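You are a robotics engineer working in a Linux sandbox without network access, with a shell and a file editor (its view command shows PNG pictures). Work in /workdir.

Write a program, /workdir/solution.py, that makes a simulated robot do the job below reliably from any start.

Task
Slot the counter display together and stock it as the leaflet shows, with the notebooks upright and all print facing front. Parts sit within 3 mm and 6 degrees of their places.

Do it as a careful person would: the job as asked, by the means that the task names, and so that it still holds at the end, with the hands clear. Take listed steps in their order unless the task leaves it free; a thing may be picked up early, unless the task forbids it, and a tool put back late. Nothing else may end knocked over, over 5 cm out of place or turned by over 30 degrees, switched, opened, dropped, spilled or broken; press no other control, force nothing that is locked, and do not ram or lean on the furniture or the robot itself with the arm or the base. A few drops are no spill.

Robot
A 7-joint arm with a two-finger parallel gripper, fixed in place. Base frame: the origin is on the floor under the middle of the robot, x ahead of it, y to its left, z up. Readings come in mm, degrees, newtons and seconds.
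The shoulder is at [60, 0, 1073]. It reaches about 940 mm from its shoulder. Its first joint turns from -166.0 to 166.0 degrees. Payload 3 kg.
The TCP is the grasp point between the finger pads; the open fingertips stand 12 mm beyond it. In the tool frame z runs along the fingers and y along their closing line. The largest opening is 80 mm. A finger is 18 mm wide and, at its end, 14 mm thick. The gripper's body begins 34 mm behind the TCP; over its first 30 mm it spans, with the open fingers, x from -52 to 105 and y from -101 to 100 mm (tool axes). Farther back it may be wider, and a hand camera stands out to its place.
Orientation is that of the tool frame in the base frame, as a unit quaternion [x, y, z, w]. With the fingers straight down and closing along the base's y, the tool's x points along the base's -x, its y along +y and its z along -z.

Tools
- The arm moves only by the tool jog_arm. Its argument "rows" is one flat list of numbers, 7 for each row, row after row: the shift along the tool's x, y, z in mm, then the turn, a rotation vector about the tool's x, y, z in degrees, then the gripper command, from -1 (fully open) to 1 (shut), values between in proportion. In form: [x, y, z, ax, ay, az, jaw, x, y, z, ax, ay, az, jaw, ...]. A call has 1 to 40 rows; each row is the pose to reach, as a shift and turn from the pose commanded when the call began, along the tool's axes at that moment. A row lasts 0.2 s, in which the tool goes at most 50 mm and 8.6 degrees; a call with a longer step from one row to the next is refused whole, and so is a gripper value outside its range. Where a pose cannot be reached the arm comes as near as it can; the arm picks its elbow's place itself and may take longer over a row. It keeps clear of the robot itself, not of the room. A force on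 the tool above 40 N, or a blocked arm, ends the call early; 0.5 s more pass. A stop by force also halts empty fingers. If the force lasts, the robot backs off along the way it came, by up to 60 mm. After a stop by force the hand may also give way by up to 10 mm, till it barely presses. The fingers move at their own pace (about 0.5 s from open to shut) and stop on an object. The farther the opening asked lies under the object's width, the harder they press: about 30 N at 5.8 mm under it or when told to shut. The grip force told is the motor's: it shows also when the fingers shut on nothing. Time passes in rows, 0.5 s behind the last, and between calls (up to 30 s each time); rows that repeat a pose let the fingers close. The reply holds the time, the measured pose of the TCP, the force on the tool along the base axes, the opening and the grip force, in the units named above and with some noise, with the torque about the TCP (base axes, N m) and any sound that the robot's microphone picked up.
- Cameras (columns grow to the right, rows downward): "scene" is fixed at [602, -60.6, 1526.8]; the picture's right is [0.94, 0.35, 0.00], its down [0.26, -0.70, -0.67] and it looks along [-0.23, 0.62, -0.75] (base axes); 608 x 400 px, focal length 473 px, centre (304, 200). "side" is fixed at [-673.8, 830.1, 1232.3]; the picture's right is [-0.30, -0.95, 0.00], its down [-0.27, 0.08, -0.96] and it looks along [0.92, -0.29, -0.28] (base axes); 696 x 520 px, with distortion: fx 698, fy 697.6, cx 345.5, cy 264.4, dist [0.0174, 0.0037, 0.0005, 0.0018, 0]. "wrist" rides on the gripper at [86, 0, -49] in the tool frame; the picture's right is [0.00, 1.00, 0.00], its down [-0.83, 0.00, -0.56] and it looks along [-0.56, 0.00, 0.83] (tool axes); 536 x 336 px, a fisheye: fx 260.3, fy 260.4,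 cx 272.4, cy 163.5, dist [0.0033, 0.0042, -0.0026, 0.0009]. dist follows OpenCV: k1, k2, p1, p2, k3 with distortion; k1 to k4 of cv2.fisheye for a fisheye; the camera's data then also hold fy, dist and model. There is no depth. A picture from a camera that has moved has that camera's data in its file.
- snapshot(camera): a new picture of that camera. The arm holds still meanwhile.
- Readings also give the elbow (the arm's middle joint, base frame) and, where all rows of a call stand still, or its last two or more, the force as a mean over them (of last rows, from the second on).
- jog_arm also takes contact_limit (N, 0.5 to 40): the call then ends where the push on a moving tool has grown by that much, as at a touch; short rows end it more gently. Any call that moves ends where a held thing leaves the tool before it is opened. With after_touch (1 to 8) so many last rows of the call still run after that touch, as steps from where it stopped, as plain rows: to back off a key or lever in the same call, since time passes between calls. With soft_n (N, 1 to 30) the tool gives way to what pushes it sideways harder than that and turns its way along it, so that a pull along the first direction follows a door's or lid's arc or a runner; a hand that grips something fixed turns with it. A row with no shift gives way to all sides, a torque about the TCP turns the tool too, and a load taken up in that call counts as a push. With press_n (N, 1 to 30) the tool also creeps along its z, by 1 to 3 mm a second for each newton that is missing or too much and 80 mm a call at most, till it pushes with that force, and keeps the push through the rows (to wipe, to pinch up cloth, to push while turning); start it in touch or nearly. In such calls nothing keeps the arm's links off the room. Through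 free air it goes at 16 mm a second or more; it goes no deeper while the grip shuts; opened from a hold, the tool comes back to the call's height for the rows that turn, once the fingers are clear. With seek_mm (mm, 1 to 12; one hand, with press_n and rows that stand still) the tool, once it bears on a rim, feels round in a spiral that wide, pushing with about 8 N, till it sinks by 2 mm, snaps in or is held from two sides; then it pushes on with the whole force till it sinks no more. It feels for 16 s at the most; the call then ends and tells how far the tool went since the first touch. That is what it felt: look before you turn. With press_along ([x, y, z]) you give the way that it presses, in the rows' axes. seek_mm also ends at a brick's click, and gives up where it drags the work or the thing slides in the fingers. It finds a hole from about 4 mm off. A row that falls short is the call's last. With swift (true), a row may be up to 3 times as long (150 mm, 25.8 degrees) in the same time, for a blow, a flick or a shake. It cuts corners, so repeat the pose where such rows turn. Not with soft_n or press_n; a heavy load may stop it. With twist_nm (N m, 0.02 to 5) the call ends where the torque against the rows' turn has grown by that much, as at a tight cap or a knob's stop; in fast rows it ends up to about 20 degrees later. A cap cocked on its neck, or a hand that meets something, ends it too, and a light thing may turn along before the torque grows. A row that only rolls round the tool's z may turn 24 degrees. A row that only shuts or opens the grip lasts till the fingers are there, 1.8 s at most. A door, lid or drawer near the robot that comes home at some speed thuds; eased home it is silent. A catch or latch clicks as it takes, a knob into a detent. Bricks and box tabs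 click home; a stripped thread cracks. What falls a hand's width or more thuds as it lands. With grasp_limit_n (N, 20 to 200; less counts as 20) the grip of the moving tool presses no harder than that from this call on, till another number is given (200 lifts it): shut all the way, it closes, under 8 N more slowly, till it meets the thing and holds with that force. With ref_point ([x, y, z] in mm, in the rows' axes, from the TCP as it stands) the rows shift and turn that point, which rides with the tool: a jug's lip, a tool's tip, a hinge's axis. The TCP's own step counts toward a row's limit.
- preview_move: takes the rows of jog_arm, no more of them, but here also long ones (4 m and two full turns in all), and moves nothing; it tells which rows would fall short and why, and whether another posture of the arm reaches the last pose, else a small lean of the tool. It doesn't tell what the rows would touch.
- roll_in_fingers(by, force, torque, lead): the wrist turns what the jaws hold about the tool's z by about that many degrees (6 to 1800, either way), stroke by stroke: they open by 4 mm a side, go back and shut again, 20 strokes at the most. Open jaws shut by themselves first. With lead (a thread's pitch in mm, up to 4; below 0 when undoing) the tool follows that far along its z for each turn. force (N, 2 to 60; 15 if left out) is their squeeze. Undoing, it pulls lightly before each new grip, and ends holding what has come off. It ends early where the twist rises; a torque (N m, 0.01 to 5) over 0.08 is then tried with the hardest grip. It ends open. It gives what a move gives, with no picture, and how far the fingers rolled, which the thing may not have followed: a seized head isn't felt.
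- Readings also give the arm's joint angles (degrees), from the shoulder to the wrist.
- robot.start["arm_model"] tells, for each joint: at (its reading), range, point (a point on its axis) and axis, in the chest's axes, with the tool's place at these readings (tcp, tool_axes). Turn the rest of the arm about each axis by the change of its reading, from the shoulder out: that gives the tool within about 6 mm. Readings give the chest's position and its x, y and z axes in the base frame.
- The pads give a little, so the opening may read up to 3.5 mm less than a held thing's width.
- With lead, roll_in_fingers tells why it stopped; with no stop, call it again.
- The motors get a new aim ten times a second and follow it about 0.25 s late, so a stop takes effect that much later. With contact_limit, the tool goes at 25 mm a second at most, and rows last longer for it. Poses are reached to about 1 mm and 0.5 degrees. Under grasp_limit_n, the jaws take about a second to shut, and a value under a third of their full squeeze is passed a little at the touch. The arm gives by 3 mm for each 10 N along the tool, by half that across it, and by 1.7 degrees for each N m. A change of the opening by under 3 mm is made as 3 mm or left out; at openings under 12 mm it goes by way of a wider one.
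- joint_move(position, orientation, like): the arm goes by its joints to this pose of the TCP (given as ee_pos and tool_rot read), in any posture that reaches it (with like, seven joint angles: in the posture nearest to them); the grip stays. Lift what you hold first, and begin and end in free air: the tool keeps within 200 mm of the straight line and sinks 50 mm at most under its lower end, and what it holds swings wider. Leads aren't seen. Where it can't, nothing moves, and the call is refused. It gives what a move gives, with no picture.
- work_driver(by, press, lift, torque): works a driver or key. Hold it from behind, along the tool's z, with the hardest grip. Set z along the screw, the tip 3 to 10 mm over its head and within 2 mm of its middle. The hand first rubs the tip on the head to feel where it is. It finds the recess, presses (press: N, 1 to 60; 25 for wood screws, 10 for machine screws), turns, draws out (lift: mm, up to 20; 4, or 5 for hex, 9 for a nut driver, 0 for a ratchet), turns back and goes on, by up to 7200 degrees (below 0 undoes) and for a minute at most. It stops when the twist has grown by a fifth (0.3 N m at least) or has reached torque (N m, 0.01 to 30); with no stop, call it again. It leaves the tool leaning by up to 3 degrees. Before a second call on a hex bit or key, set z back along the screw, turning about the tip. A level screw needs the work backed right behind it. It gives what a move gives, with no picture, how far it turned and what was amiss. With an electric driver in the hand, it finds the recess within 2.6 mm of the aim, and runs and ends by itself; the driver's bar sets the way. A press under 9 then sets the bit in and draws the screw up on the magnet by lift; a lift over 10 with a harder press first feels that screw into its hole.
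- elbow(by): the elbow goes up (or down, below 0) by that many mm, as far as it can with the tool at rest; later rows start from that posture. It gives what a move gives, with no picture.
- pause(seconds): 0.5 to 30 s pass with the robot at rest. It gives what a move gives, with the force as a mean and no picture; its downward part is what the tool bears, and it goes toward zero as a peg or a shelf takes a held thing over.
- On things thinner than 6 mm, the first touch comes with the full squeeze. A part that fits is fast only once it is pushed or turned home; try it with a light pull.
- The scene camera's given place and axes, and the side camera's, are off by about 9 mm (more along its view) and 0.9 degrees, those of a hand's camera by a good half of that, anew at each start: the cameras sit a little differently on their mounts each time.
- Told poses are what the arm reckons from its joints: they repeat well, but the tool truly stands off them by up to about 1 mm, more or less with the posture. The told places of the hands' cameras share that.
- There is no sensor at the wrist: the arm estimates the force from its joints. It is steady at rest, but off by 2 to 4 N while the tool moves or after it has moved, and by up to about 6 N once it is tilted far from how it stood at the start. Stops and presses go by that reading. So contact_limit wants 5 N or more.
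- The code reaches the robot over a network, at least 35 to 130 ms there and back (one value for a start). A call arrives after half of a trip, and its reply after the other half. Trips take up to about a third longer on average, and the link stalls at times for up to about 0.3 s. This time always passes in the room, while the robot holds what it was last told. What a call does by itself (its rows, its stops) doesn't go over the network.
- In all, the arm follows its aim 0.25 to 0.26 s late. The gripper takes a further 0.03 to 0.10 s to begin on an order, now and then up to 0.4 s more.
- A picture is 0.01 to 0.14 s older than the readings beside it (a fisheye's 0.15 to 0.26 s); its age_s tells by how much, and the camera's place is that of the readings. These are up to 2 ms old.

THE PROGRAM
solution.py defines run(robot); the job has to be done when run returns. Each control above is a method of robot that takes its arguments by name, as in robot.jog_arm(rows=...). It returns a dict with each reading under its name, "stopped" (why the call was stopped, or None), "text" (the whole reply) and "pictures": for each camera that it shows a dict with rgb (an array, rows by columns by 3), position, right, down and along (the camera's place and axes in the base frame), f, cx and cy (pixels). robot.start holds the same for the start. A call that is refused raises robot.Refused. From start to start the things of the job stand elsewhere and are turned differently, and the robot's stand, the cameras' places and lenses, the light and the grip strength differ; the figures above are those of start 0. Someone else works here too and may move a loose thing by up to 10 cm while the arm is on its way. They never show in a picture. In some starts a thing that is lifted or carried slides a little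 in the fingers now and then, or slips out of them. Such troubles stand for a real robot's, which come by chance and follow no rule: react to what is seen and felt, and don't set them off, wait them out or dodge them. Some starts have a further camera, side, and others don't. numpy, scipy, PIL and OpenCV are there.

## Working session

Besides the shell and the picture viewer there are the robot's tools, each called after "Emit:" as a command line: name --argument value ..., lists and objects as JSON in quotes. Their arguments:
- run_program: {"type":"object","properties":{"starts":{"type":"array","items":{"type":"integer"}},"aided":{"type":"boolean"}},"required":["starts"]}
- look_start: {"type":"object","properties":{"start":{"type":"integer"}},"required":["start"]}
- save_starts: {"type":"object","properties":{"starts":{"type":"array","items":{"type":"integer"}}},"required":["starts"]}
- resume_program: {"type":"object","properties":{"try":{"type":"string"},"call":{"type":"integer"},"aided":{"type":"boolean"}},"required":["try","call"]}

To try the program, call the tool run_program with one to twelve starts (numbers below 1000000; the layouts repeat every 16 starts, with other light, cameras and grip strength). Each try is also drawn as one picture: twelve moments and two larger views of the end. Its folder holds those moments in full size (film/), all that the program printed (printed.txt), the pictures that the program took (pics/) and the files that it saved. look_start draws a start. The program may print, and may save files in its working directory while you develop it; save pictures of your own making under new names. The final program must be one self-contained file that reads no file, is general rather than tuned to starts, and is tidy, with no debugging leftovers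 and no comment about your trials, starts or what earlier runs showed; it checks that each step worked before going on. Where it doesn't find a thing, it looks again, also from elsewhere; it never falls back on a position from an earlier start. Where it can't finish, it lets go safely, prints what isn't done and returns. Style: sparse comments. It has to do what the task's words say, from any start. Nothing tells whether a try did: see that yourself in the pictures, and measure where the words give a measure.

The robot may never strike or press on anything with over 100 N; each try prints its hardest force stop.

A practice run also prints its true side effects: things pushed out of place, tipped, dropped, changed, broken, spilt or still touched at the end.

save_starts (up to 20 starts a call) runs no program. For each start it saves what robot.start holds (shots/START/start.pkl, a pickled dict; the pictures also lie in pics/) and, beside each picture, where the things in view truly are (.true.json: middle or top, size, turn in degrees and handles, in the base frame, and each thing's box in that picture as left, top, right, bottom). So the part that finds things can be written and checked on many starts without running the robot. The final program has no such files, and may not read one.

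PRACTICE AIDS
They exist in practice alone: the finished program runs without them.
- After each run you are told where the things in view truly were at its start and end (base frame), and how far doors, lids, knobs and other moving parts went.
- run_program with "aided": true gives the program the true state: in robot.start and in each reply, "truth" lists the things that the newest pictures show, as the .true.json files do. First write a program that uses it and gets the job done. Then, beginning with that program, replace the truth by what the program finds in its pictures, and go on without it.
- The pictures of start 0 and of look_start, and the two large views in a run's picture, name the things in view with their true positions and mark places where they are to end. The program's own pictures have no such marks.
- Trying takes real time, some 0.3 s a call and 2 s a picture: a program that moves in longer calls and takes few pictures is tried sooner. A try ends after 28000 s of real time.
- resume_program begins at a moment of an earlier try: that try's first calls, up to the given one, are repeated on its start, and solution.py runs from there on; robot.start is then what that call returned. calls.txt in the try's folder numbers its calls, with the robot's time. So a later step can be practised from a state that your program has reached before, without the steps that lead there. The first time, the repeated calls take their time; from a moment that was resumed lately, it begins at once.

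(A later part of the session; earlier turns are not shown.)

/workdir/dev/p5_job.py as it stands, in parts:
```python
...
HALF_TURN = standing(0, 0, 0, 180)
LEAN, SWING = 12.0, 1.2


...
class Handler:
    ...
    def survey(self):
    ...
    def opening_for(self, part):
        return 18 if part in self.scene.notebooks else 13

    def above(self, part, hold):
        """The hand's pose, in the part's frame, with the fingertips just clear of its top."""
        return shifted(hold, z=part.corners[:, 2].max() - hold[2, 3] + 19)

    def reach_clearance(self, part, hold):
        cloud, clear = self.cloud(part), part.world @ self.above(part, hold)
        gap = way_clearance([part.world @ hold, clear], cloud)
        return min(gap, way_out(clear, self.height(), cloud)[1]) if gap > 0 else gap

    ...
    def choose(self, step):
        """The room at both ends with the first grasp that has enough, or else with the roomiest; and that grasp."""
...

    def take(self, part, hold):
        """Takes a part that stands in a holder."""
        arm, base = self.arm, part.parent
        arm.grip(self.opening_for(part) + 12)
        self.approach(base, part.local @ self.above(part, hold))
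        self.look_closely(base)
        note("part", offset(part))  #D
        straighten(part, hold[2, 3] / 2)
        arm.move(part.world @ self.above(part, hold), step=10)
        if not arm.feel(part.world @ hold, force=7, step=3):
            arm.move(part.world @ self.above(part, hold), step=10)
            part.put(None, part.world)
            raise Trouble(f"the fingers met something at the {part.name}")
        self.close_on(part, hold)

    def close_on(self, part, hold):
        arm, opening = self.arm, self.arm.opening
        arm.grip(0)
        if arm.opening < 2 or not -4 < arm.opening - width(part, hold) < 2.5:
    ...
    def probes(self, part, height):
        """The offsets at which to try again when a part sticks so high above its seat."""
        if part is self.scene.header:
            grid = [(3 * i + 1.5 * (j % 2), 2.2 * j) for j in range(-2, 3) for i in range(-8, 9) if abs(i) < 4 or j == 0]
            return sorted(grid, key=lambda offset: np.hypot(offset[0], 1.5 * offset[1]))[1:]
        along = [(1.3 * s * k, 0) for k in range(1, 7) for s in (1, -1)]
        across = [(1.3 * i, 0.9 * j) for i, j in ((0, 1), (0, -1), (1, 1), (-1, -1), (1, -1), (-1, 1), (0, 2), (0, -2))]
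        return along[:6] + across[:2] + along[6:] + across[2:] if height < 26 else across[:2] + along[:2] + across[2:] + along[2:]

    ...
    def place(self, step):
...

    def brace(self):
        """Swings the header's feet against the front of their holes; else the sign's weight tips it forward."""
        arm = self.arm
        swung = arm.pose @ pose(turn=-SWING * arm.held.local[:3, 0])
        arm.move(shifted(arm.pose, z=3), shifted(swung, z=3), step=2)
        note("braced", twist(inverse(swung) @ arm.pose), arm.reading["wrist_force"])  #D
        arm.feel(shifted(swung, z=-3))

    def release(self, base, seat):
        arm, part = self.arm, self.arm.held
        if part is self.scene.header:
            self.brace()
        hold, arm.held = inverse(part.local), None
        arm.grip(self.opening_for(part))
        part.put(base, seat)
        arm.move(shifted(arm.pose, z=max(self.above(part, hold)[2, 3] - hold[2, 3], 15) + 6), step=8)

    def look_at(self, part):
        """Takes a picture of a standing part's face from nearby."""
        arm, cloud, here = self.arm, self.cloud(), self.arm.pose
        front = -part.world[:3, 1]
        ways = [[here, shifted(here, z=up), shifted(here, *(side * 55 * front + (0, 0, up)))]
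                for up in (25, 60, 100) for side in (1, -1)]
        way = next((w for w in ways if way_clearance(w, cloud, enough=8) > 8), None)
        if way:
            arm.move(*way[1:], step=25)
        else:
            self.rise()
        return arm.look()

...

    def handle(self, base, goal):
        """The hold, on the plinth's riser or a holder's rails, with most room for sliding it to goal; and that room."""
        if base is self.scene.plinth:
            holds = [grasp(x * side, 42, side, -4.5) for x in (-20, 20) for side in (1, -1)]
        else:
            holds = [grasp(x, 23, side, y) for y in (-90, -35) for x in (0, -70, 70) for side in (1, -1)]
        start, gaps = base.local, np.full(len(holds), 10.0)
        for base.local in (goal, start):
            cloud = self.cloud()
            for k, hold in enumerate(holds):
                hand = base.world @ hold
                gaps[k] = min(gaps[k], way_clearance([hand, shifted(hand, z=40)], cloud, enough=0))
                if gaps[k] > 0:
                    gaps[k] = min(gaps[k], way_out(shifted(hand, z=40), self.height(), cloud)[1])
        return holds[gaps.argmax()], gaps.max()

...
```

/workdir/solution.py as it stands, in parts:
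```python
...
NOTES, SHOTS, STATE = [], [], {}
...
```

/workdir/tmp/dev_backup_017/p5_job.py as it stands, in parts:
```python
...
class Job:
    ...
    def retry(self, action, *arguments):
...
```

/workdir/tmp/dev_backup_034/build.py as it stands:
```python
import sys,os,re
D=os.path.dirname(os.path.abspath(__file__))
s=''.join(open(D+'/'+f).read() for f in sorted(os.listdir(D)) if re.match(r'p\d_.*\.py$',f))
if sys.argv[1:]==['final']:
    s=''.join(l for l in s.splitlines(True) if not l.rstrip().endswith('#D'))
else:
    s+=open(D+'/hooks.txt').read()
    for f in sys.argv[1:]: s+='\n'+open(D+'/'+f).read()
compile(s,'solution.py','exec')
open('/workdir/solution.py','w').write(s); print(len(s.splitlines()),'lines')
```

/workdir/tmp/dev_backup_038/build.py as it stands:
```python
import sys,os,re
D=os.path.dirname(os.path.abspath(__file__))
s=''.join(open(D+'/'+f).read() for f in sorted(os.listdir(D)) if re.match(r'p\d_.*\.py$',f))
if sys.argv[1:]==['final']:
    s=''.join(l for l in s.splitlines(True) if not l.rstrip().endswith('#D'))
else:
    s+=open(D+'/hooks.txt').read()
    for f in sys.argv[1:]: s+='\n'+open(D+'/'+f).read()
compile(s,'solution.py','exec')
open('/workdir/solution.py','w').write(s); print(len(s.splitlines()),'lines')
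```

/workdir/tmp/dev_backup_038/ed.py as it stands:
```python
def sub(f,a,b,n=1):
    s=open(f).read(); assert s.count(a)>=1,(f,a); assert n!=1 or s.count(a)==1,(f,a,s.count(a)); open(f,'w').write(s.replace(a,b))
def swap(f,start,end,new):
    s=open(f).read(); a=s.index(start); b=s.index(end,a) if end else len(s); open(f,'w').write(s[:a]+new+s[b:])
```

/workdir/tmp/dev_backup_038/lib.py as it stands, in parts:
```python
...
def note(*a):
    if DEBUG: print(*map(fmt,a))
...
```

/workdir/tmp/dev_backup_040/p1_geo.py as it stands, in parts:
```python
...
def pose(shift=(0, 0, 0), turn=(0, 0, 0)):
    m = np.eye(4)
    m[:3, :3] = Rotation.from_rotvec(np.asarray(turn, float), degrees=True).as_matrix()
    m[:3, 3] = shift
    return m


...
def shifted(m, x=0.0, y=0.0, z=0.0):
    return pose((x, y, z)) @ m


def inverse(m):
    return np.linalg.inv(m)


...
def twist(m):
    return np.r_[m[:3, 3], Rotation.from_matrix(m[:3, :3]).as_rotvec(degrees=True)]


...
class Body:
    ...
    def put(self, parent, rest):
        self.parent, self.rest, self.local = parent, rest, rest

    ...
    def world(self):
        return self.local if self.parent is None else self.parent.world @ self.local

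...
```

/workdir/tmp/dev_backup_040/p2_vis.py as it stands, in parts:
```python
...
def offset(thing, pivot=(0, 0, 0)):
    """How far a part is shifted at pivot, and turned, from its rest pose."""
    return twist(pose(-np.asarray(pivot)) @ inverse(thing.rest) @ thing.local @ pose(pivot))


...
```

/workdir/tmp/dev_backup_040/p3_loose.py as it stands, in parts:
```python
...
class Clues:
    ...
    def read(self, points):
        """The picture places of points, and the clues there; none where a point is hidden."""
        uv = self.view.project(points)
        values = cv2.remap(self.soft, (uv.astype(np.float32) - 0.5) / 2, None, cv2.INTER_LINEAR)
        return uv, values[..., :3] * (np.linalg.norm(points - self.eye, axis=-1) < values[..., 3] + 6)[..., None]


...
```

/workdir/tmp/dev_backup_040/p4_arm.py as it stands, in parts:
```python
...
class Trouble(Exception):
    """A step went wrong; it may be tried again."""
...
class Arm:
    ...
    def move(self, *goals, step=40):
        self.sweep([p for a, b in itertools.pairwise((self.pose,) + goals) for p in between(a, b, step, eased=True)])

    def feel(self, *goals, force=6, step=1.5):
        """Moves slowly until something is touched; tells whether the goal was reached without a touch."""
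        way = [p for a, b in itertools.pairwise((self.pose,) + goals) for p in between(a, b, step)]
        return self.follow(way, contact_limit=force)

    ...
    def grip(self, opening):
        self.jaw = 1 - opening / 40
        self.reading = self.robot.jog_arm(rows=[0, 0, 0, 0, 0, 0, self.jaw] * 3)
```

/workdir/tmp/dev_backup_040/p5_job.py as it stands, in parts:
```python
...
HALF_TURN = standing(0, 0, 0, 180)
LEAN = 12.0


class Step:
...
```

Emit:
run_program --starts '[100,102,107,108]' --aided true

```text
start 100: the program crashed; ended at 402 s after 175 calls; force stops 0; side effects: display header is still touched; picture: runs/042_start100/film.png
truly, at the start (base frame, mm): display plinth middle [352.0, 520.0, 766.0], turned -138.0 degrees; side board middle [506.0, 305.0, 807.0], turned -53.0 degrees; side board middle [576.0, 213.0, 807.0], turned -53.0 degrees; low cross board middle [83.0, 663.0, 772.0], turned -50.0 degrees; medium cross board middle [125.0, 698.0, 785.0], turned -50.0 degrees; tall cross board middle [171.0, 736.0, 798.0], turned -50.0 degrees; divider middle [585.0, 292.0, 800.0], turned -53.0 degrees; display notebook middle [719.0, 322.0, 811.0], turned -53.0 degrees; display notebook middle [599.0, 374.0, 811.0], turned -53.0 degrees; display notebook middle [668.0, 283.0, 811.0], turned -53.0 degrees; display notebook middle [651.0, 413.0, 811.0], turned -53.0 degrees; header sign middle [219.0, 776.0, 870.0], turned -50.0 degrees
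truly, at the end (base frame, mm): display plinth middle [352.0, 520.0, 766.0], turned -138.0 degrees; side board middle [506.0, 305.0, 807.0], turned -53.0 degrees; side board middle [576.0, 213.0, 807.0], turned -53.0 degrees; low cross board middle [83.0, 663.0, 772.0], turned -50.0 degrees; medium cross board middle [125.0, 698.0, 785.0], turned -50.0 degrees; tall cross board middle [171.0, 736.0, 798.0], turned -50.0 degrees; divider middle [585.0, 292.0, 800.0], turned -53.0 degrees; display notebook middle [719.0, 322.0, 811.0], turned -53.0 degrees; display notebook middle [599.0, 374.0, 811.0], turned -53.0 degrees; display notebook middle [668.0, 283.0, 811.0], turned -53.0 degrees; display notebook middle [651.0, 413.0, 811.0], turned -53.0 degrees; header sign middle [352.0, 480.0, 926.0], turned -137.0 degrees; board holder middle [152.0, 720.0, 760.0], turned -50.0 degrees; book holder middle [613.0, 313.0, 752.0], turned -53.0 degrees; leaflet middle [606.0, 804.0, 873.0], turned -51.0 degrees
swing 1.2 seen lean 2.68 true y, tilt [24.08 3] plinth moved 0.30
swing 0.7 seen lean 0.60 true y, tilt [28.32 1] plinth moved 0.30
header end 175 calls 21 pictures 402.00 s; real 481.26 cpu 16.07
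Traceback (most recent call last):
  File "solution.py", line 2403, in run
    job.run()
    ~~~~~~~^^
  File "solution.py", line 2422, in x_run
    self.place(step)
    ~~~~~~~~~~^^^^^^
  File "solution.py", line 1560, in place
    raise Trouble(trouble)
<run_path>.Trouble: the header does not go in

start 102: the program crashed; ended at 31 s after 19 calls; force stops 0; side effects: none; picture: runs/042_start102/film.png
truly, at the start (base frame, mm): display plinth middle [435.0, 553.0, 766.0], turned -97.0 degrees; side board middle [528.0, 344.0, 807.0], turned -40.0 degrees; side board middle [617.0, 270.0, 807.0], turned -40.0 degrees; low cross board middle [184.0, 687.0, 772.0], turned -29.0 degrees; medium cross board middle [211.0, 735.0, 785.0], turned -29.0 degrees; tall cross board middle [240.0, 788.0, 798.0], turned -29.0 degrees; divider middle [607.0, 349.0, 800.0], turned -40.0 degrees; display notebook middle [731.0, 409.0, 811.0], turned -40.0 degrees; display notebook middle [602.0, 432.0, 811.0], turned -40.0 degrees; display notebook middle [690.0, 359.0, 811.0], turned -40.0 degrees; display notebook middle [644.0, 482.0, 811.0], turned -40.0 degrees; header sign middle [269.0, 842.0, 870.0], turned -29.0 degrees; book holder middle [630.0, 376.0, 752.0], turned -40.0 degrees
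truly, at the end (base frame, mm): display plinth middle [435.0, 553.0, 766.0], turned -97.0 degrees; side board middle [528.0, 344.0, 807.0], turned -40.0 degrees; side board middle [617.0, 270.0, 807.0], turned -40.0 degrees; low cross board middle [184.0, 687.0, 772.0], turned -29.0 degrees; medium cross board middle [211.0, 735.0, 785.0], turned -29.0 degrees; tall cross board middle [240.0, 788.0, 798.0], turned -29.0 degrees; divider middle [607.0, 349.0, 800.0], turned -40.0 degrees; display notebook middle [731.0, 409.0, 811.0], turned -40.0 degrees; display notebook middle [602.0, 432.0, 811.0], turned -40.0 degrees; display notebook middle [690.0, 359.0, 811.0], turned -40.0 degrees; display notebook middle [644.0, 482.0, 811.0], turned -40.0 degrees; header sign middle [269.0, 842.0, 870.0], turned -29.0 degrees; book holder middle [630.0, 376.0, 752.0], turned -40.0 degrees; leaflet middle [568.0, 847.0, 873.0], turned -54.0 degrees; board holder middle [228.0, 766.0, 760.0], turned -29.0 degrees
Trying again: there is no room to move the header
Trying again: there is no room to move the header
Trying again: there is no room to move the header
Trying again: there is no room to move the header
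Trying again: there is no room to move the header
Trying again: there is no room to move the header
Trying again: there is no room to move the header
Trying again: there is no room to move the header
Trying again: there is no room to move the header
header end 19 calls 7 pictures 30.90 s; real 150.38 cpu 83.71
Traceback (most recent call last):
  File "solution.py", line 2403, in run
    job.run()
    ~~~~~~~^^
  File "solution.py", line 2418, in x_run
    self.retry(self.transfer, step)
    ~~~~~~~~~~^^^^^^^^^^^^^^^^^^^^^
  File "solution.py", line 2258, in retry
    return action(*arguments)
  File "solution.py", line 1708, in transfer
    self.take(step.part, *self.make_room(self.choose, step))
                          ~~~~~~~~~~~~~~^^^^^^^^^^^^^^^^^^^
  File "solution.py", line 1698, in make_room
    raise Trouble(f"there is no room to move the {step.part.name}")
<run_path>.Trouble: there is no room to move the header

start 107: the program crashed; ended at 30 s after 18 calls; force stops 0; side effects: none; picture: runs/042_start107/film.png
truly, at the start (base frame, mm): display plinth middle [458.0, 564.0, 766.0], turned -127.0 degrees; side board middle [622.0, 299.0, 807.0], turned -63.0 degrees; side board middle [674.0, 195.0, 807.0], turned -63.0 degrees; low cross board middle [158.0, 629.0, 772.0], turned -33.0 degrees; medium cross board middle [188.0, 675.0, 785.0], turned -33.0 degrees; tall cross board middle [221.0, 725.0, 798.0], turned -33.0 degrees; divider middle [698.0, 271.0, 800.0], turned -63.0 degrees; display notebook middle [835.0, 276.0, 811.0], turned -63.0 degrees; display notebook middle [726.0, 349.0, 811.0], turned -63.0 degrees; display notebook middle [777.0, 247.0, 811.0], turned -63.0 degrees; display notebook middle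 [784.0, 378.0, 811.0], turned -63.0 degrees; header sign middle [255.0, 777.0, 870.0], turned -33.0 degrees; board holder middle [207.0, 704.0, 760.0], turned -33.0 degrees
truly, at the end (base frame, mm): display plinth middle [458.0, 564.0, 766.0], turned -127.0 degrees; side board middle [622.0, 299.0, 807.0], turned -63.0 degrees; side board middle [674.0, 195.0, 807.0], turned -63.0 degrees; low cross board middle [158.0, 629.0, 772.0], turned -33.0 degrees; medium cross board middle [188.0, 675.0, 785.0], turned -33.0 degrees; tall cross board middle [221.0, 725.0, 798.0], turned -33.0 degrees; divider middle [698.0, 271.0, 800.0], turned -63.0 degrees; display notebook middle [835.0, 276.0, 811.0], turned -63.0 degrees; display notebook middle [726.0, 349.0, 811.0], turned -63.0 degrees; display notebook middle [777.0, 247.0, 811.0], turned -63.0 degrees; display notebook middle [784.0, 378.0, 811.0], turned -63.0 degrees; header sign middle [255.0, 777.0, 870.0], turned -33.0 degrees; leaflet middle [751.0, 647.0, 873.0], turned -46.0 degrees; board holder middle [207.0, 704.0, 760.0], turned -33.0 degrees
Trying again: there is no room to move the header
Trying again: there is no room to move the header
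Trying again: there is no room to move the header
Trying again: there is no room to move the header
Trying again: there is no room to move the header
Trying again: there is no room to move the header
Trying again: there is no room to move the header
Trying again: there is no room to move the header
Trying again: there is no room to move the header
header end 18 calls 7 pictures 29.50 s; real 271.10 cpu 201.42
Traceback (most recent call last):
  File "solution.py", line 2403, in run
    job.run()
    ~~~~~~~^^
  File "solution.py", line 2418, in x_run
    self.retry(self.transfer, step)
    ~~~~~~~~~~^^^^^^^^^^^^^^^^^^^^^
  File "solution.py", line 2258, in retry
    return action(*arguments)
  File "solution.py", line 1708, in transfer
    self.take(step.part, *self.make_room(self.choose, step))
                          ~~~~~~~~~~~~~~^^^^^^^^^^^^^^^^^^^
  File "solution.py", line 1698, in make_room
    raise Trouble(f"there is no room to move the {step.part.name}")
<run_path>.Trouble: there is no room to move the header

start 108: the program crashed; ended at 28 s after 17 calls; force stops 0; side effects: none; picture: runs/042_start108/film.png
truly, at the start (base frame, mm): display plinth middle [557.0, 563.0, 766.0], turned 135.0 degrees; side board middle [595.0, 185.0, 807.0], turned -33.0 degrees; side board middle [692.0, 122.0, 807.0], turned -33.0 degrees; low cross board middle [229.0, 640.0, 772.0], turned -57.0 degrees; medium cross board middle [276.0, 670.0, 785.0], turned -57.0 degrees; tall cross board middle [326.0, 702.0, 798.0], turned -57.0 degrees; divider middle [673.0, 200.0, 800.0], turned -33.0 degrees; display notebook middle [790.0, 273.0, 811.0], turned -33.0 degrees; display notebook middle [659.0, 281.0, 811.0], turned -33.0 degrees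; display notebook middle [754.0, 219.0, 811.0], turned -33.0 degrees; display notebook middle [694.0, 335.0, 811.0], turned -33.0 degrees; header sign middle [378.0, 735.0, 870.0], turned -57.0 degrees; board holder middle [305.0, 689.0, 760.0], turned -57.0 degrees
truly, at the end (base frame, mm): display plinth middle [557.0, 563.0, 766.0], turned 135.0 degrees; side board middle [595.0, 185.0, 807.0], turned -33.0 degrees; side board middle [692.0, 122.0, 807.0], turned -33.0 degrees; low cross board middle [229.0, 640.0, 772.0], turned -57.0 degrees; medium cross board middle [276.0, 670.0, 785.0], turned -57.0 degrees; tall cross board middle [326.0, 702.0, 798.0], turned -57.0 degrees; divider middle [673.0, 200.0, 800.0], turned -33.0 degrees; display notebook middle [790.0, 273.0, 811.0], turned -33.0 degrees; display notebook middle [659.0, 281.0, 811.0], turned -33.0 degrees; display notebook middle [754.0, 219.0, 811.0], turned -33.0 degrees; display notebook middle [694.0, 335.0, 811.0], turned -33.0 degrees; header sign middle [378.0, 735.0, 870.0], turned -57.0 degrees; leaflet middle [812.0, 625.0, 873.0], turned -35.0 degrees; board holder middle [305.0, 689.0, 760.0], turned -57.0 degrees
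Trying again: there is no room to move the header
Trying again: there is no room to move the header
Trying again: there is no room to move the header
Trying again: there is no room to move the header
Trying again: there is no room to move the header
Trying again: there is no room to move the header
Trying again: there is no room to move the header
Trying again: there is no room to move the header
Trying again: there is no room to move the header
header end 17 calls 7 pictures 28.30 s; real 239.74 cpu 167.77
Traceback (most recent call last):
  File "solution.py", line 2403, in run
    job.run()
    ~~~~~~~^^
  File "solution.py", line 2418, in x_run
    self.retry(self.transfer, step)
    ~~~~~~~~~~^^^^^^^^^^^^^^^^^^^^^
  File "solution.py", line 2258, in retry
    return action(*arguments)
  File "solution.py", line 1708, in transfer
    self.take(step.part, *self.make_room(self.choose, step))
                          ~~~~~~~~~~~~~~^^^^^^^^^^^^^^^^^^^
  File "solution.py", line 1698, in make_room
    raise Trouble(f"there is no room to move the {step.part.name}")
<run_path>.Trouble: there is no room to move the header
```

```bash
cd /workdir; grep -v "^track\|^find\|^look\|^way\|^travel" runs/042_start100/notes.txt | grep -v "^insert.* 1[34]\.[0-9]*\] \[" | cut -c1-190 | head -70; grep -c insert runs/042_start100/notes.txt; grep insert runs/042_start100/notes.txt | sed -n 1,12p | cut -c1-150
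```

```text
lens [0.56 9.24 -1.17 0.30 0.28 -0.14] [[0.91 0.96] [0.95 0.95] [0.92 0.96] [0.99 0.94]]
found plinth [351.91 519.44 -137.77]
found book holder [613.41 313.24 -52.68]
found board holder [151.31 719.59 -50.38]
found leaflet [532.45 746.57 -51.19]
choose header 14.00 2
part [-0.06 -0.02 1.04 0.93 -0.16 0.11]
taken [0.71 1.36 -0.27 0.28 -0.19 -0.10] 32.20 [73.30 46.70 4.40 63.90 -3.70 69.60 -52.10]
hover [-0.02 9.50 56.44 -0.11 0.02 -0.29]
stop stopped in row 16: the force on the tool changed by as much as was asked; the commanded pose now lies on the row's line, as far along as the tool got [336.60 470.30 965.20] [1.00 -1.10 
insert [-0.00 0.00] [-0.22 0.76 1.22] [-0.00 -0.02 -0.29] [1.00 -1.10 0.70]
braced [0.15 0.06 -3.08 -0.03 0.02 -0.11] [-0.50 -1.30 -1.10]
stop stopped in row 6: the force on the tool changed by as much as was asked; the commanded pose now lies on the row's line, as far along as the tool got [336.70 470.40 965.10] [-1.00 -1.20 
TRUTH 11 header off [-0.40 -6.10 -0.00] tilt 3
seated [-1.35 0.81 -1.36 2.68 0.17 0.26] 0.84
choose header 16.00 0
TRUTH 12 header off [0.90 -1.10 1.70] tilt 3
TRUTH 13 header off [-0.10 -0.60 -0.70] tilt 3
part [-0.12 -0.16 0.06 2.60 -0.01 -0.01]
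taken [1.07 1.32 0.11 0.32 -0.27 -0.11] 31.80 [59.60 14.40 -0.90 116.20 0.10 49.80 16.50]
hover [0.09 10.94 55.91 -0.01 0.36 -0.10]
stop stopped in row 17: the force on the tool changed by as much as was asked; the commanded pose now lies on the row's line, as far along as the tool got [368.70 500.20 964.30] [-0.10 -0.70
insert [0.00 -0.00] [-0.52 0.69 0.53] [0.10 0.32 -0.10] [-0.10 -0.70 0.50]
braced [-0.10 -0.60 -3.00 0.04 0.11 0.00] [0.10 -0.40 0.00]
stop stopped in row 6: the force on the tool changed by as much as was asked; the commanded pose now lies on the row's line, as far along as the tool got [369.00 500.30 964.10] [-1.20 -2.40 
seated [-1.43 0.23 -2.13 0.60 0.73 0.39] 0.91
choose header 16.00 0
TRUTH 17 header off [-0.60 -0.60 2.20] tilt 1
part [-0.44 -0.27 0.31 0.80 0.00 0.02]
taken [-0.19 0.05 -0.40 -0.10 0.14 -0.12] 32.20 [59.00 14.00 -0.60 117.00 0.20 48.90 16.10]
TRUTH 20 header off [0.70 -0.10 -0.70] tilt 0
hover [-0.33 9.66 55.70 -0.16 0.04 0.40]
stop stopped in row 7: the force on the tool changed by as much as was asked; the commanded pose now lies on the row's line, as far along as the tool got [369.10 500.40 977.50] [-0.10 -0.20 
stop stopped in row 10: the force on the tool changed by as much as was asked; the commanded pose now lies on the row's line, as far along as the tool got [371.90 502.60 977.90] [-0.80 -0.50
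stop stopped in row 13: the force on the tool changed by as much as was asked; the commanded pose now lies on the row's line, as far along as the tool got [366.90 498.30 978.20] [-1.00 -0.50
stop stopped in row 11: the force on the tool changed by as much as was asked; the commanded pose now lies on the row's line, as far along as the tool got [368.20 502.70 977.80] [-1.30 -0.80
stop stopped in row 9: the force on the tool changed by as much as was asked; the commanded pose now lies on the row's line, as far along as the tool got [366.50 500.70 978.00] [-0.50 -1.70 
stop stopped in row 11: the force on the tool changed by as much as was asked; the commanded pose now lies on the row's line, as far along as the tool got [372.20 500.10 977.60] [-0.60 -1.10
stop stopped in row 10: the force on the tool changed by as much as was asked; the commanded pose now lies on the row's line, as far along as the tool got [369.70 497.60 978.10] [0.10 -0.50 
stop stopped in row 12: the force on the tool changed by as much as was asked; the commanded pose now lies on the row's line, as far along as the tool got [370.40 504.50 978.20] [-0.80 -1.10
stop stopped in row 13: the force on the tool changed by as much as was asked; the commanded pose now lies on the row's line, as far along as the tool got [364.60 499.20 978.00] [-0.40 -1.80
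stop stopped in row 15: the force on the tool changed by as much as was asked; the commanded pose now lies on the row's line, as far along as the tool got [373.60 501.50 977.90] [0.20 -1.60 
stop stopped in row 13: the force on the tool changed by as much as was asked; the commanded pose now lies on the row's line, as far along as the tool got [367.20 495.70 978.10] [-0.10 -0.10
stop stopped in row 14: the force on the tool changed by as much as was asked; the commanded pose now lies on the row's line, as far along as the tool got [374.20 503.80 978.00] [-1.80 -1.20
stop stopped in row 16: the force on the tool changed by as much as was asked; the commanded pose now lies on the row's line, as far along as the tool got [364.60 496.90 978.00] [-1.60 -0.90
stop stopped in row 12: the force on the tool changed by as much as was asked; the commanded pose now lies on the row's line, as far along as the tool got [366.90 503.70 978.00] [-0.40 -0.60
stop stopped in row 14: the force on the tool changed by as much as was asked; the commanded pose now lies on the row's line, as far along as the tool got [372.30 497.20 977.90] [-0.70 -0.80
stop stopped in row 14: the force on the tool changed by as much as was asked; the commanded pose now lies on the row's line, as far along as the tool got [368.60 505.00 978.10] [-1.40 -0.40
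stop stopped in row 10: the force on the tool changed by as much as was asked; the commanded pose now lies on the row's line, as far along as the tool got [364.00 502.00 977.90] [0.20 0.20 1
stop stopped in row 15: the force on the tool changed by as much as was asked; the commanded pose now lies on the row's line, as far along as the tool got [374.30 499.00 978.20] [0.00 0.00 0
stop stopped in row 11: the force on the tool changed by as much as was asked; the commanded pose now lies on the row's line, as far along as the tool got [370.60 495.00 978.10] [-0.60 -0.20
stop stopped in row 16: the force on the tool changed by as much as was asked; the commanded pose now lies on the row's line, as far along as the tool got [373.00 506.70 977.90] [-1.00 -1.10
stop stopped in row 16: the force on the tool changed by as much as was asked; the commanded pose now lies on the row's line, as far along as the tool got [362.30 496.50 977.80] [-1.20 -1.10
stop stopped in row 19: the force on the tool changed by as much as was asked; the commanded pose now lies on the row's line, as far along as the tool got [376.50 503.90 977.80] [-0.50 -0.30
stop stopped in row 17: the force on the tool changed by as much as was asked; the commanded pose now lies on the row's line, as far along as the tool got [365.00 494.50 977.80] [-0.60 -1.10
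stop stopped in row 17: the force on the tool changed by as much as was asked; the commanded pose now lies on the row's line, as far along as the tool got [371.10 507.20 978.00] [0.50 -1.50 
stop stopped in row 13: the force on the tool changed by as much as was asked; the commanded pose now lies on the row's line, as far along as the tool got [362.40 500.40 978.00] [-0.40 -1.80
stop stopped in row 16: the force on the tool changed by as much as was asked; the commanded pose now lies on the row's line, as far along as the tool got [377.00 500.50 977.80] [-0.50 -1.50
stop stopped in row 15: the force on the tool changed by as much as was asked; the commanded pose now lies on the row's line, as far along as the tool got [367.70 493.10 977.80] [-1.00 -0.70
stop stopped in row 18: the force on the tool changed by as much as was asked; the commanded pose now lies on the row's line, as far along as the tool got [375.50 506.40 978.00] [-0.30 -2.00
stop stopped in row 19: the force on the tool changed by as much as was asked; the commanded pose now lies on the row's line, as far along as the tool got [362.80 494.90 978.00] [0.10 -1.20 
stop stopped in row 10: the force on the tool changed by as much as was asked; the commanded pose now lies on the row's line, as far along as the tool got [360.20 495.10 978.10] [0.50 0.00 1
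stop stopped in row 9: the force on the tool changed by as much as was asked; the commanded pose now lies on the row's line, as far along as the tool got [362.70 491.10 977.80] [-1.60 -0.20 
stop stopped in row 22: the force on the tool changed by as much as was asked; the commanded pose now lies on the row's line, as far along as the tool got [372.70 509.30 978.20] [-1.20 -1.70
stop stopped in row 19: the force on the tool changed by as much as was asked; the commanded pose now lies on the row's line, as far along as the tool got [359.80 497.80 977.70] [-0.60 -2.00
stop stopped in row 21: the force on the tool changed by as much as was asked; the commanded pose now lies on the row's line, as far along as the tool got [378.60 502.80 978.00] [-0.90 -0.70
stop stopped in row 20: the force on the tool changed by as much as was asked; the commanded pose now lies on the row's line, as far along as the tool got [365.20 490.80 977.80] [-0.80 -0.60
stop stopped in row 22: the force on the tool changed by as much as was asked; the commanded pose now lies on the row's line, as far along as the tool got [378.50 508.50 978.00] [-0.70 -0.70
stop stopped in row 24: the force on the tool changed by as much as was asked; the commanded pose now lies on the row's line, as far along as the tool got [361.20 491.80 978.00] [-0.50 -1.20
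stop stopped in row 25: the force on the tool changed by as much as was asked; the commanded pose now lies on the row's line, as far along as the tool got [380.40 509.90 978.00] [0.20 -2.00 
47
insert [-0.00 0.00] [-0.22 0.76 1.22] [-0.00 -0.02 -0.29] [1.00 -1.10 0.70]
insert [0.00 -0.00] [-0.52 0.69 0.53] [0.10 0.32 -0.10] [-0.10 -0.70 0.50]
insert [0.00 -0.00] [0.23 0.10 13.81] [-0.05 -0.00 0.40] [-0.10 -0.20 -0.30]
insert [-3.00 0.00] [-3.48 -0.05 14.20] [-0.16 0.04 0.40] [-0.80 -0.50 1.80]
insert [3.00 0.00] [2.96 -0.63 14.49] [-0.26 0.08 0.40] [-1.00 -0.50 1.40]
insert [-1.50 -2.20] [-0.81 -2.61 14.10] [-0.16 0.04 0.40] [-1.30 -0.80 1.10]
insert [1.50 -2.20] [1.80 -2.28 14.30] [-0.16 0.04 0.40] [-0.50 -1.70 1.50]
insert [-1.50 2.20] [-1.61 1.85 13.90] [-0.20 -0.07 0.40] [-0.60 -1.10 0.90]
insert [1.50 2.20] [1.51 2.17 14.40] [-0.16 0.04 0.40] [0.10 -0.50 2.90]
insert [-4.50 -2.20] [-3.65 -2.46 14.50] [-0.16 0.04 0.40] [-0.80 -1.10 1.80]
insert [4.50 -2.20] [4.21 -2.44 14.30] [-0.16 0.04 0.40] [-0.40 -1.80 1.00]
insert [-4.50 2.20] [-4.00 1.91 14.20] [-0.16 0.04 0.40] [0.20 -1.60 0.40]
```

```bash
cd /workdir; python - <<'E'
import glob,re
for f in sorted(glob.glob('runs/0[34][0-9]_*/notes.txt')):
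    t=open(f).read()
    if '===== header' not in t: continue
    t=t[t.index('===== header'):]
    out=[]
    for blk in t.split('\nhover ')[1:]:
        ins=[[[float(x) for x in s.split()] for s in re.findall(r'\[([-0-9. ]*)\]',l)] for l in blk.split('\n') if l.startswith('insert')]
        hov=[float(x) for x in blk[1:blk.index(']')].split()]
        if not ins or hov[2]>66: continue
        last=ins[-1]; se=re.findall(r'seated \[([-0-9. ]*)\]',blk)
        out.append('%s n%d at(%.1f,%.1f) yaw%.2f %s'%('ok' if last[1][2]<4 else 'FAIL',len(ins),last[1][0],last[1][1],last[2][2],'lean'+se[0].split()[3] if se and last[1][2]<4 else ''))
    print(f[5:8],f[14:-10],' | '.join(out))
E
```

```text
034 100 ok n3 at(-2.1,0.8) yaw0.13 lean2.58
034 101 FAIL n27 at(0.3,-4.0) yaw-0.18  | ok n1 at(-0.0,-0.3) yaw-0.02 lean-0.05
034 102 ok n1 at(-0.5,0.5) yaw0.19 lean0.33
034 103 ok n8 at(-0.1,0.6) yaw0.26 lean-0.10
034 104 ok n1 at(-0.4,0.2) yaw-0.20 lean0.06
034 105 FAIL n27 at(0.3,-4.0) yaw0.33  | ok n1 at(-0.8,0.2) yaw-0.01 lean0.89
034 106 ok n1 at(-1.0,0.2) yaw-0.05 lean0.77
034 107 ok n1 at(-0.3,-0.2) yaw-0.38 lean2.56
034 108 ok n1 at(-0.6,0.0) yaw-0.18 lean2.61
034 109 ok n1 at(0.0,0.1) yaw-0.10 lean2.61
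034 110 ok n1 at(-0.5,-0.4) yaw-0.14 lean2.47
034 111 ok n1 at(-0.7,0.7) yaw-0.07 lean2.51
035 112 ok n1 at(-0.3,0.7) yaw0.10 lean2.51
035 113 ok n6 at(-0.3,1.9) yaw0.30 lean2.53
035 114 
035 115 
035 116 ok n1 at(1.0,0.3) yaw0.06 lean2.43
035 117 
035 118 
035 119 
035 120 ok n1 at(-0.0,0.4) yaw0.02 lean0.03
035 122 
035 123 ok n1 at(-0.2,0.9) yaw0.17 lean0.61
038 124 ok n1 at(0.4,-0.0) yaw-0.16 lean-0.05
038 125 ok n1 at(-0.3,0.0) yaw0.31 lean2.47
038 127 ok n1 at(-0.7,0.5) yaw-0.17 lean2.38
038 131 ok n1 at(0.1,0.3) yaw-0.08 lean0.39
038 133 ok n1 at(-1.4,0.1) yaw-0.05 lean0.64
038 134 ok n6 at(-1.2,2.0) yaw-0.23 lean-0.53
039 128 ok n15 at(0.4,3.7) yaw0.19 lean0.00
039 129 ok n7 at(1.6,0.9) yaw0.04 lean0.41
039 138 ok n1 at(0.6,0.7) yaw0.31 lean0.62
039 139 ok n1 at(0.8,0.0) yaw-0.24 lean0.09
039 140 ok n1 at(0.3,0.2) yaw-0.02 lean-0.08
039 141 ok n3 at(1.8,0.4) yaw-0.05 lean2.37
039 142 ok n1 at(-0.7,0.2) yaw0.05 lean2.41
040 135 FAIL n45 at(24.9,-0.1) yaw0.21  | ok n7 at(1.1,1.4) yaw-0.08 lean0.38
040 144 ok n1 at(-0.1,0.8) yaw0.18 lean0.03
040 150 ok n6 at(-1.5,1.6) yaw0.02 lean2.38
040 151 ok n1 at(0.5,0.4) yaw-0.11 lean1.12
040 152 ok n1 at(0.4,0.9) yaw-0.22 lean0.95
```

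```bash
cd /workdir/dev; python - <<'E'
from ed import *
sub('p5_job.py','''            grid = [(3 * i + 1.5 * (j % 2), 2.2 * j) for j in range(-2, 3) for i in range(-8, 9) if abs(i) < 4 or j == 0]
            return sorted(grid, key=lambda offset: np.hypot(offset[0], 1.5 * offset[1]))[1:]
''','''            grid = [(1.8 * i + 0.9 * (j % 2), 1.4 * j) for j in range(-3, 4) for i in range(-12, 13) if abs(i) < 4 or j == 0]
            return sorted(grid, key=lambda offset: np.hypot(offset[0], 1.2 * offset[1]))[1:]
''')
E
cat > x10.txt <<'E'
# header only, several times, with different ways of bracing
def x_brace(self):
    arm, (kind, a) = self.arm, STATE['way']
    part, start = arm.held, arm.pose
    swung = start @ pose(turn=-a * part.local[:3, 0])
    rocked = start @ part.local @ pose(turn=(-a, 0, 0)) @ inverse(part.local)
    if kind == 'A':
        arm.move(shifted(start, z=3), shifted(swung, z=3), step=2)
        arm.feel(shifted(swung, z=-3))
    if kind == 'B':
        arm.move(rocked, start, step=2)
    if kind == 'C':
        arm.move(rocked, swung, step=2)


def x_run(self):
    self.survey()
    step = self.steps[-1]
    self.done = [s.part for s in self.steps[:-1]]
    out = {}
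    for k, STATE['way'] in enumerate([('A', 3), ('B', 4), ('C', 4), ('A', 5)] * 4):
        STATE['part'] = 'header'
        n = sum(l.startswith('insert') for l in NOTES)
        if k == 0:
            self.retry(self.transfer, step)
        else:
            try:
                self.take(step.part, self.choose(step)[1])
                self.arm.move(shifted(self.arm.pose, z=50), step=8)
                self.place(step)
            except Trouble as t:
                print(t)
                self.retry(self.install, step)
        before = self.scene.plinth.world[:2, 3]
        self.retry(self.confirm, step)
        out.setdefault(STATE['way'], []).append('%.1f (n%d, m%.1f)' % (offset(step.part)[3], sum(l.startswith('insert') for l in NOTES) - n, np.linalg.norm(self.scene.plinth.world[:2, 3] - before)))
    for k in out: print(k, *out[k])


Job.run, Job.brace = x_run, x_brace
E
python build.py x10.txt
```

```text
2448 lines
```

Emit:
run_program --starts '[100,116,164]' --aided true

```text
start 100: the program ran to its end; ended at 826 s after 452 calls; force stops 0; side effects: none; picture: runs/043_start100/film.png
truly, at the start (base frame, mm): display plinth middle [352.0, 520.0, 766.0], turned -138.0 degrees; side board middle [506.0, 305.0, 807.0], turned -53.0 degrees; side board middle [576.0, 213.0, 807.0], turned -53.0 degrees; low cross board middle [83.0, 663.0, 772.0], turned -50.0 degrees; medium cross board middle [125.0, 698.0, 785.0], turned -50.0 degrees; tall cross board middle [171.0, 736.0, 798.0], turned -50.0 degrees; divider middle [585.0, 292.0, 800.0], turned -53.0 degrees; display notebook middle [719.0, 322.0, 811.0], turned -53.0 degrees; display notebook middle [599.0, 374.0, 811.0], turned -53.0 degrees; display notebook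 middle [668.0, 283.0, 811.0], turned -53.0 degrees; display notebook middle [651.0, 413.0, 811.0], turned -53.0 degrees; header sign middle [219.0, 776.0, 870.0], turned -50.0 degrees
truly, at the end (base frame, mm): display plinth middle [335.0, 535.0, 766.0], turned -135.0 degrees; side board middle [506.0, 305.0, 807.0], turned -53.0 degrees; side board middle [576.0, 213.0, 807.0], turned -53.0 degrees; low cross board middle [83.0, 663.0, 772.0], turned -50.0 degrees; medium cross board middle [125.0, 698.0, 785.0], turned -50.0 degrees; tall cross board middle [171.0, 736.0, 798.0], turned -50.0 degrees; divider middle [585.0, 292.0, 800.0], turned -53.0 degrees; display notebook middle [719.0, 322.0, 811.0], turned -53.0 degrees; display notebook middle [599.0, 374.0, 811.0], turned -53.0 degrees; display notebook middle [668.0, 283.0, 811.0], turned -53.0 degrees; display notebook middle [651.0, 413.0, 811.0], turned -53.0 degrees; header sign middle [353.0, 518.0, 870.0], turned -135.0 degrees; board holder middle [152.0, 720.0, 760.0], turned -50.0 degrees; leaflet middle [606.0, 804.0, 873.0], turned -51.0 degrees
('A', 3) 2.7 (n1, m1.8) -0.1 (n1, m1.0) 2.5 (n1, m1.3) 2.4 (n1, m0.9)
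('B', 4) 2.5 (n1, m0.1) 2.4 (n1, m2.3) 2.4 (n1, m0.5) 2.4 (n1, m0.5)
('C', 4) 2.6 (n1, m0.8) 2.5 (n6, m0.5) 2.6 (n1, m1.3) 2.7 (n1, m0.6)
('A', 5) 2.7 (n1, m3.7) 0.1 (n6, m3.9) 2.6 (n1, m5.1) 2.7 (n6, m3.7)
header end 452 calls 91 pictures 825.40 s; real 805.20 cpu 29.81

start 116: the program ran to its end; ended at 769 s after 435 calls; force stops 0; side effects: none; picture: runs/043_start116/film.png
truly, at the start (base frame, mm): display plinth middle [352.0, 520.0, 766.0], turned -138.0 degrees; side board middle [506.0, 305.0, 807.0], turned -53.0 degrees; side board middle [576.0, 213.0, 807.0], turned -53.0 degrees; low cross board middle [82.0, 663.0, 772.0], turned -50.0 degrees; medium cross board middle [125.0, 698.0, 785.0], turned -50.0 degrees; tall cross board middle [171.0, 736.0, 798.0], turned -50.0 degrees; divider middle [585.0, 292.0, 800.0], turned -53.0 degrees; display notebook middle [719.0, 322.0, 811.0], turned -53.0 degrees; display notebook middle [599.0, 374.0, 811.0], turned -53.0 degrees; display notebook middle [667.0, 283.0, 811.0], turned -53.0 degrees; display notebook middle [650.0, 413.0, 811.0], turned -53.0 degrees; header sign middle [218.0, 776.0, 870.0], turned -50.0 degrees; book holder middle [613.0, 313.0, 752.0], turned -53.0 degrees
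truly, at the end (base frame, mm): display plinth middle [314.0, 560.0, 766.0], turned -139.0 degrees; side board middle [506.0, 305.0, 807.0], turned -53.0 degrees; side board middle [576.0, 213.0, 807.0], turned -53.0 degrees; low cross board middle [82.0, 663.0, 772.0], turned -50.0 degrees; medium cross board middle [125.0, 698.0, 785.0], turned -50.0 degrees; tall cross board middle [171.0, 736.0, 798.0], turned -50.0 degrees; divider middle [585.0, 292.0, 800.0], turned -53.0 degrees; display notebook middle [719.0, 322.0, 811.0], turned -53.0 degrees; display notebook middle [599.0, 374.0, 811.0], turned -53.0 degrees; display notebook middle [667.0, 283.0, 811.0], turned -53.0 degrees; display notebook middle [650.0, 413.0, 811.0], turned -53.0 degrees; header sign middle [330.0, 541.0, 870.0], turned -139.0 degrees; board holder middle [151.0, 720.0, 760.0], turned -50.0 degrees; leaflet middle [605.0, 804.0, 873.0], turned -51.0 degrees
('A', 3) 2.6 (n1, m1.1) 0.7 (n1, m2.5) 0.4 (n1, m2.6) 0.5 (n1, m0.5)
('B', 4) 2.5 (n1, m0.6) 0.8 (n3, m0.4) 1.0 (n1, m0.2) 2.4 (n1, m0.4)
('C', 4) 2.5 (n2, m2.8) 0.1 (n1, m1.4) -0.5 (n2, m3.7) -0.1 (n1, m2.8)
('A', 5) -3.0 (n1, m9.8) -3.0 (n6, m7.8) -2.5 (n1, m8.8) 2.4 (n1, m9.1)
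header end 435 calls 87 pictures 768.80 s; real 764.08 cpu 28.49

start 164: the program ran to its end; ended at 751 s after 426 calls; force stops 0; side effects: none; picture: runs/043_start164/film.png
truly, at the start (base frame, mm): display plinth middle [352.0, 520.0, 766.0], turned -138.0 degrees; side board middle [506.0, 305.0, 807.0], turned -53.0 degrees; side board middle [576.0, 213.0, 807.0], turned -53.0 degrees; low cross board middle [83.0, 663.0, 772.0], turned -50.0 degrees; medium cross board middle [125.0, 698.0, 785.0], turned -50.0 degrees; tall cross board middle [171.0, 736.0, 798.0], turned -50.0 degrees; divider middle [585.0, 292.0, 800.0], turned -53.0 degrees; display notebook middle [719.0, 322.0, 811.0], turned -53.0 degrees; display notebook middle [599.0, 374.0, 811.0], turned -53.0 degrees; display notebook middle [668.0, 283.0, 811.0], turned -53.0 degrees; display notebook middle [651.0, 413.0, 811.0], turned -53.0 degrees; header sign middle [219.0, 776.0, 870.0], turned -50.0 degrees; book holder middle [613.0, 313.0, 752.0], turned -53.0 degrees
truly, at the end (base frame, mm): display plinth middle [338.0, 532.0, 766.0], turned -137.0 degrees; side board middle [506.0, 305.0, 807.0], turned -53.0 degrees; side board middle [576.0, 213.0, 807.0], turned -53.0 degrees; low cross board middle [82.0, 663.0, 772.0], turned -50.0 degrees; medium cross board middle [125.0, 698.0, 785.0], turned -50.0 degrees; tall cross board middle [171.0, 736.0, 798.0], turned -50.0 degrees; divider middle [585.0, 292.0, 800.0], turned -53.0 degrees; display notebook middle [719.0, 322.0, 811.0], turned -53.0 degrees; display notebook middle [599.0, 374.0, 811.0], turned -53.0 degrees; display notebook middle [668.0, 283.0, 811.0], turned -53.0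 degrees; display notebook middle [651.0, 413.0, 811.0], turned -53.0 degrees; header sign middle [359.0, 510.0, 870.0], turned -137.0 degrees; board holder middle [152.0, 720.0, 760.0], turned -50.0 degrees; leaflet middle [606.0, 804.0, 873.0], turned -51.0 degrees
('A', 3) 0.9 (n6, m1.0) 0.7 (n1, m0.9) 0.4 (n1, m2.5) 0.4 (n1, m0.2)
('B', 4) 2.3 (n2, m0.3) 2.4 (n1, m0.3) 2.3 (n1, m0.4) 2.3 (n1, m0.1)
('C', 4) 2.4 (n1, m1.2) 0.7 (n2, m0.1) 2.3 (n1, m0.2) -0.2 (n1, m0.1)
('A', 5) -0.4 (n1, m2.1) 2.3 (n1, m2.4) -0.6 (n1, m5.1) -0.6 (n2, m4.0)
header end 426 calls 87 pictures 750.50 s; real 744.78 cpu 29.07
```

```bash
cd /workdir/dev; python - <<'E'
from ed import *
swap('p5_job.py','    def brace(self):','    def look_at(self, part):','''    def release(self, base, seat):
        arm, part = self.arm, self.arm.held
        hold, arm.held = inverse(part.local), None
        part.put(base, seat)
        self.withdraw(part, hold)

    def withdraw(self, part, hold):
        self.arm.grip(self.opening_for(part))
        self.arm.move(shifted(self.arm.pose, z=max(self.above(part, hold)[2, 3] - hold[2, 3], 15) + 6), step=8)

''')
sub('p5_job.py','LEAN, SWING = 12.0, 1.2\n','LEAN = 12.0\n')
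sub('p5_job.py','''    def take(self, part, hold):
        """Takes a part that stands in a holder."""
        arm, base''','''    def enclose(self, part, hold):
        """Brings the open fingers round a part that stands in a holder or in the display."""
        arm, base''')
sub('p5_job.py','''            raise Trouble(f"the fingers met something at the {part.name}")
        self.close_on(part, hold)
''','''            raise Trouble(f"the fingers met something at the {part.name}")

    def take(self, part, hold):
        self.enclose(part, hold)
        self.close_on(part, hold)
''')
sub('p5_job.py','''    def handle(self, base, goal):''','''    def rock(self, step):
        """Leans the header back between loose fingers, which levers its feet forward, and eases it upright."""
        header = step.part
        hold = max(step.grasps, key=lambda hold: min(self.reach_clearance(header, hold), 5))
        self.enclose(header, hold)
        header.local = header.rest
        self.arm.grip(7)
        note("rock", self.arm.opening, twist(inverse(header.world @ hold) @ self.arm.pose))  #D
        self.arm.move(*(header.world @ pose((0, y, 0)) @ hold for y in ROCK), step=2)
        self.withdraw(header, hold)

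    def handle(self, base, goal):''')
sub('p5_job.py','LEAN = 12.0\n','LEAN = 12.0\nROCK = 12, -0.5\n')
E
grep -n "def look_at" -B14 p5_job.py | head -30
cat > x10.txt <<'E'
# header only, several times, rocking it upright
def x_run(self):
    global ROCK
    self.survey()
    step = self.steps[-1]
    self.done = [s.part for s in self.steps[:-1]]
    out = {}
    for k, ROCK in enumerate([(12, -0.5), (14, 1), (12, 2), (14, -0.5)] * 4):
        STATE['part'] = 'header'
        if k == 0:
            self.retry(self.transfer, step)
        elif offset(step.part)[3] < 1.5:
            keep, ROCK = ROCK, (-4, -12)
            self.rock(step)
            ROCK = keep
        self.retry(self.confirm, step)
        before, lean = self.scene.plinth.world[:2, 3], offset(step.part)[3]
        self.rock(step)
        self.retry(self.confirm, step)
        out.setdefault(ROCK, []).append('%.1f>%.1f (m%.1f)' % (lean, offset(step.part)[3], np.linalg.norm(self.scene.plinth.world[:2, 3] - before)))
    for k in out: print(k, *out[k])


Job.run = x_run
E
python build.py x10.txt
```

```text
443-        self.sure_hold = False
444-        arm.move(shifted(arm.pose, z=step.hover[2] - self.foot(frame)[2]), step=5)
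445-        raise Trouble(trouble)
446-
447-    def release(self, base, seat):
448-        arm, part = self.arm, self.arm.held
449-        hold, arm.held = inverse(part.local), None
450-        part.put(base, seat)
451-        self.withdraw(part, hold)
452-
453-    def withdraw(self, part, hold):
454-        self.arm.grip(self.opening_for(part))
455-        self.arm.move(shifted(self.arm.pose, z=max(self.above(part, hold)[2, 3] - hold[2, 3], 15) + 6), step=8)
456-
457:    def look_at(self, part):
2440 lines
```

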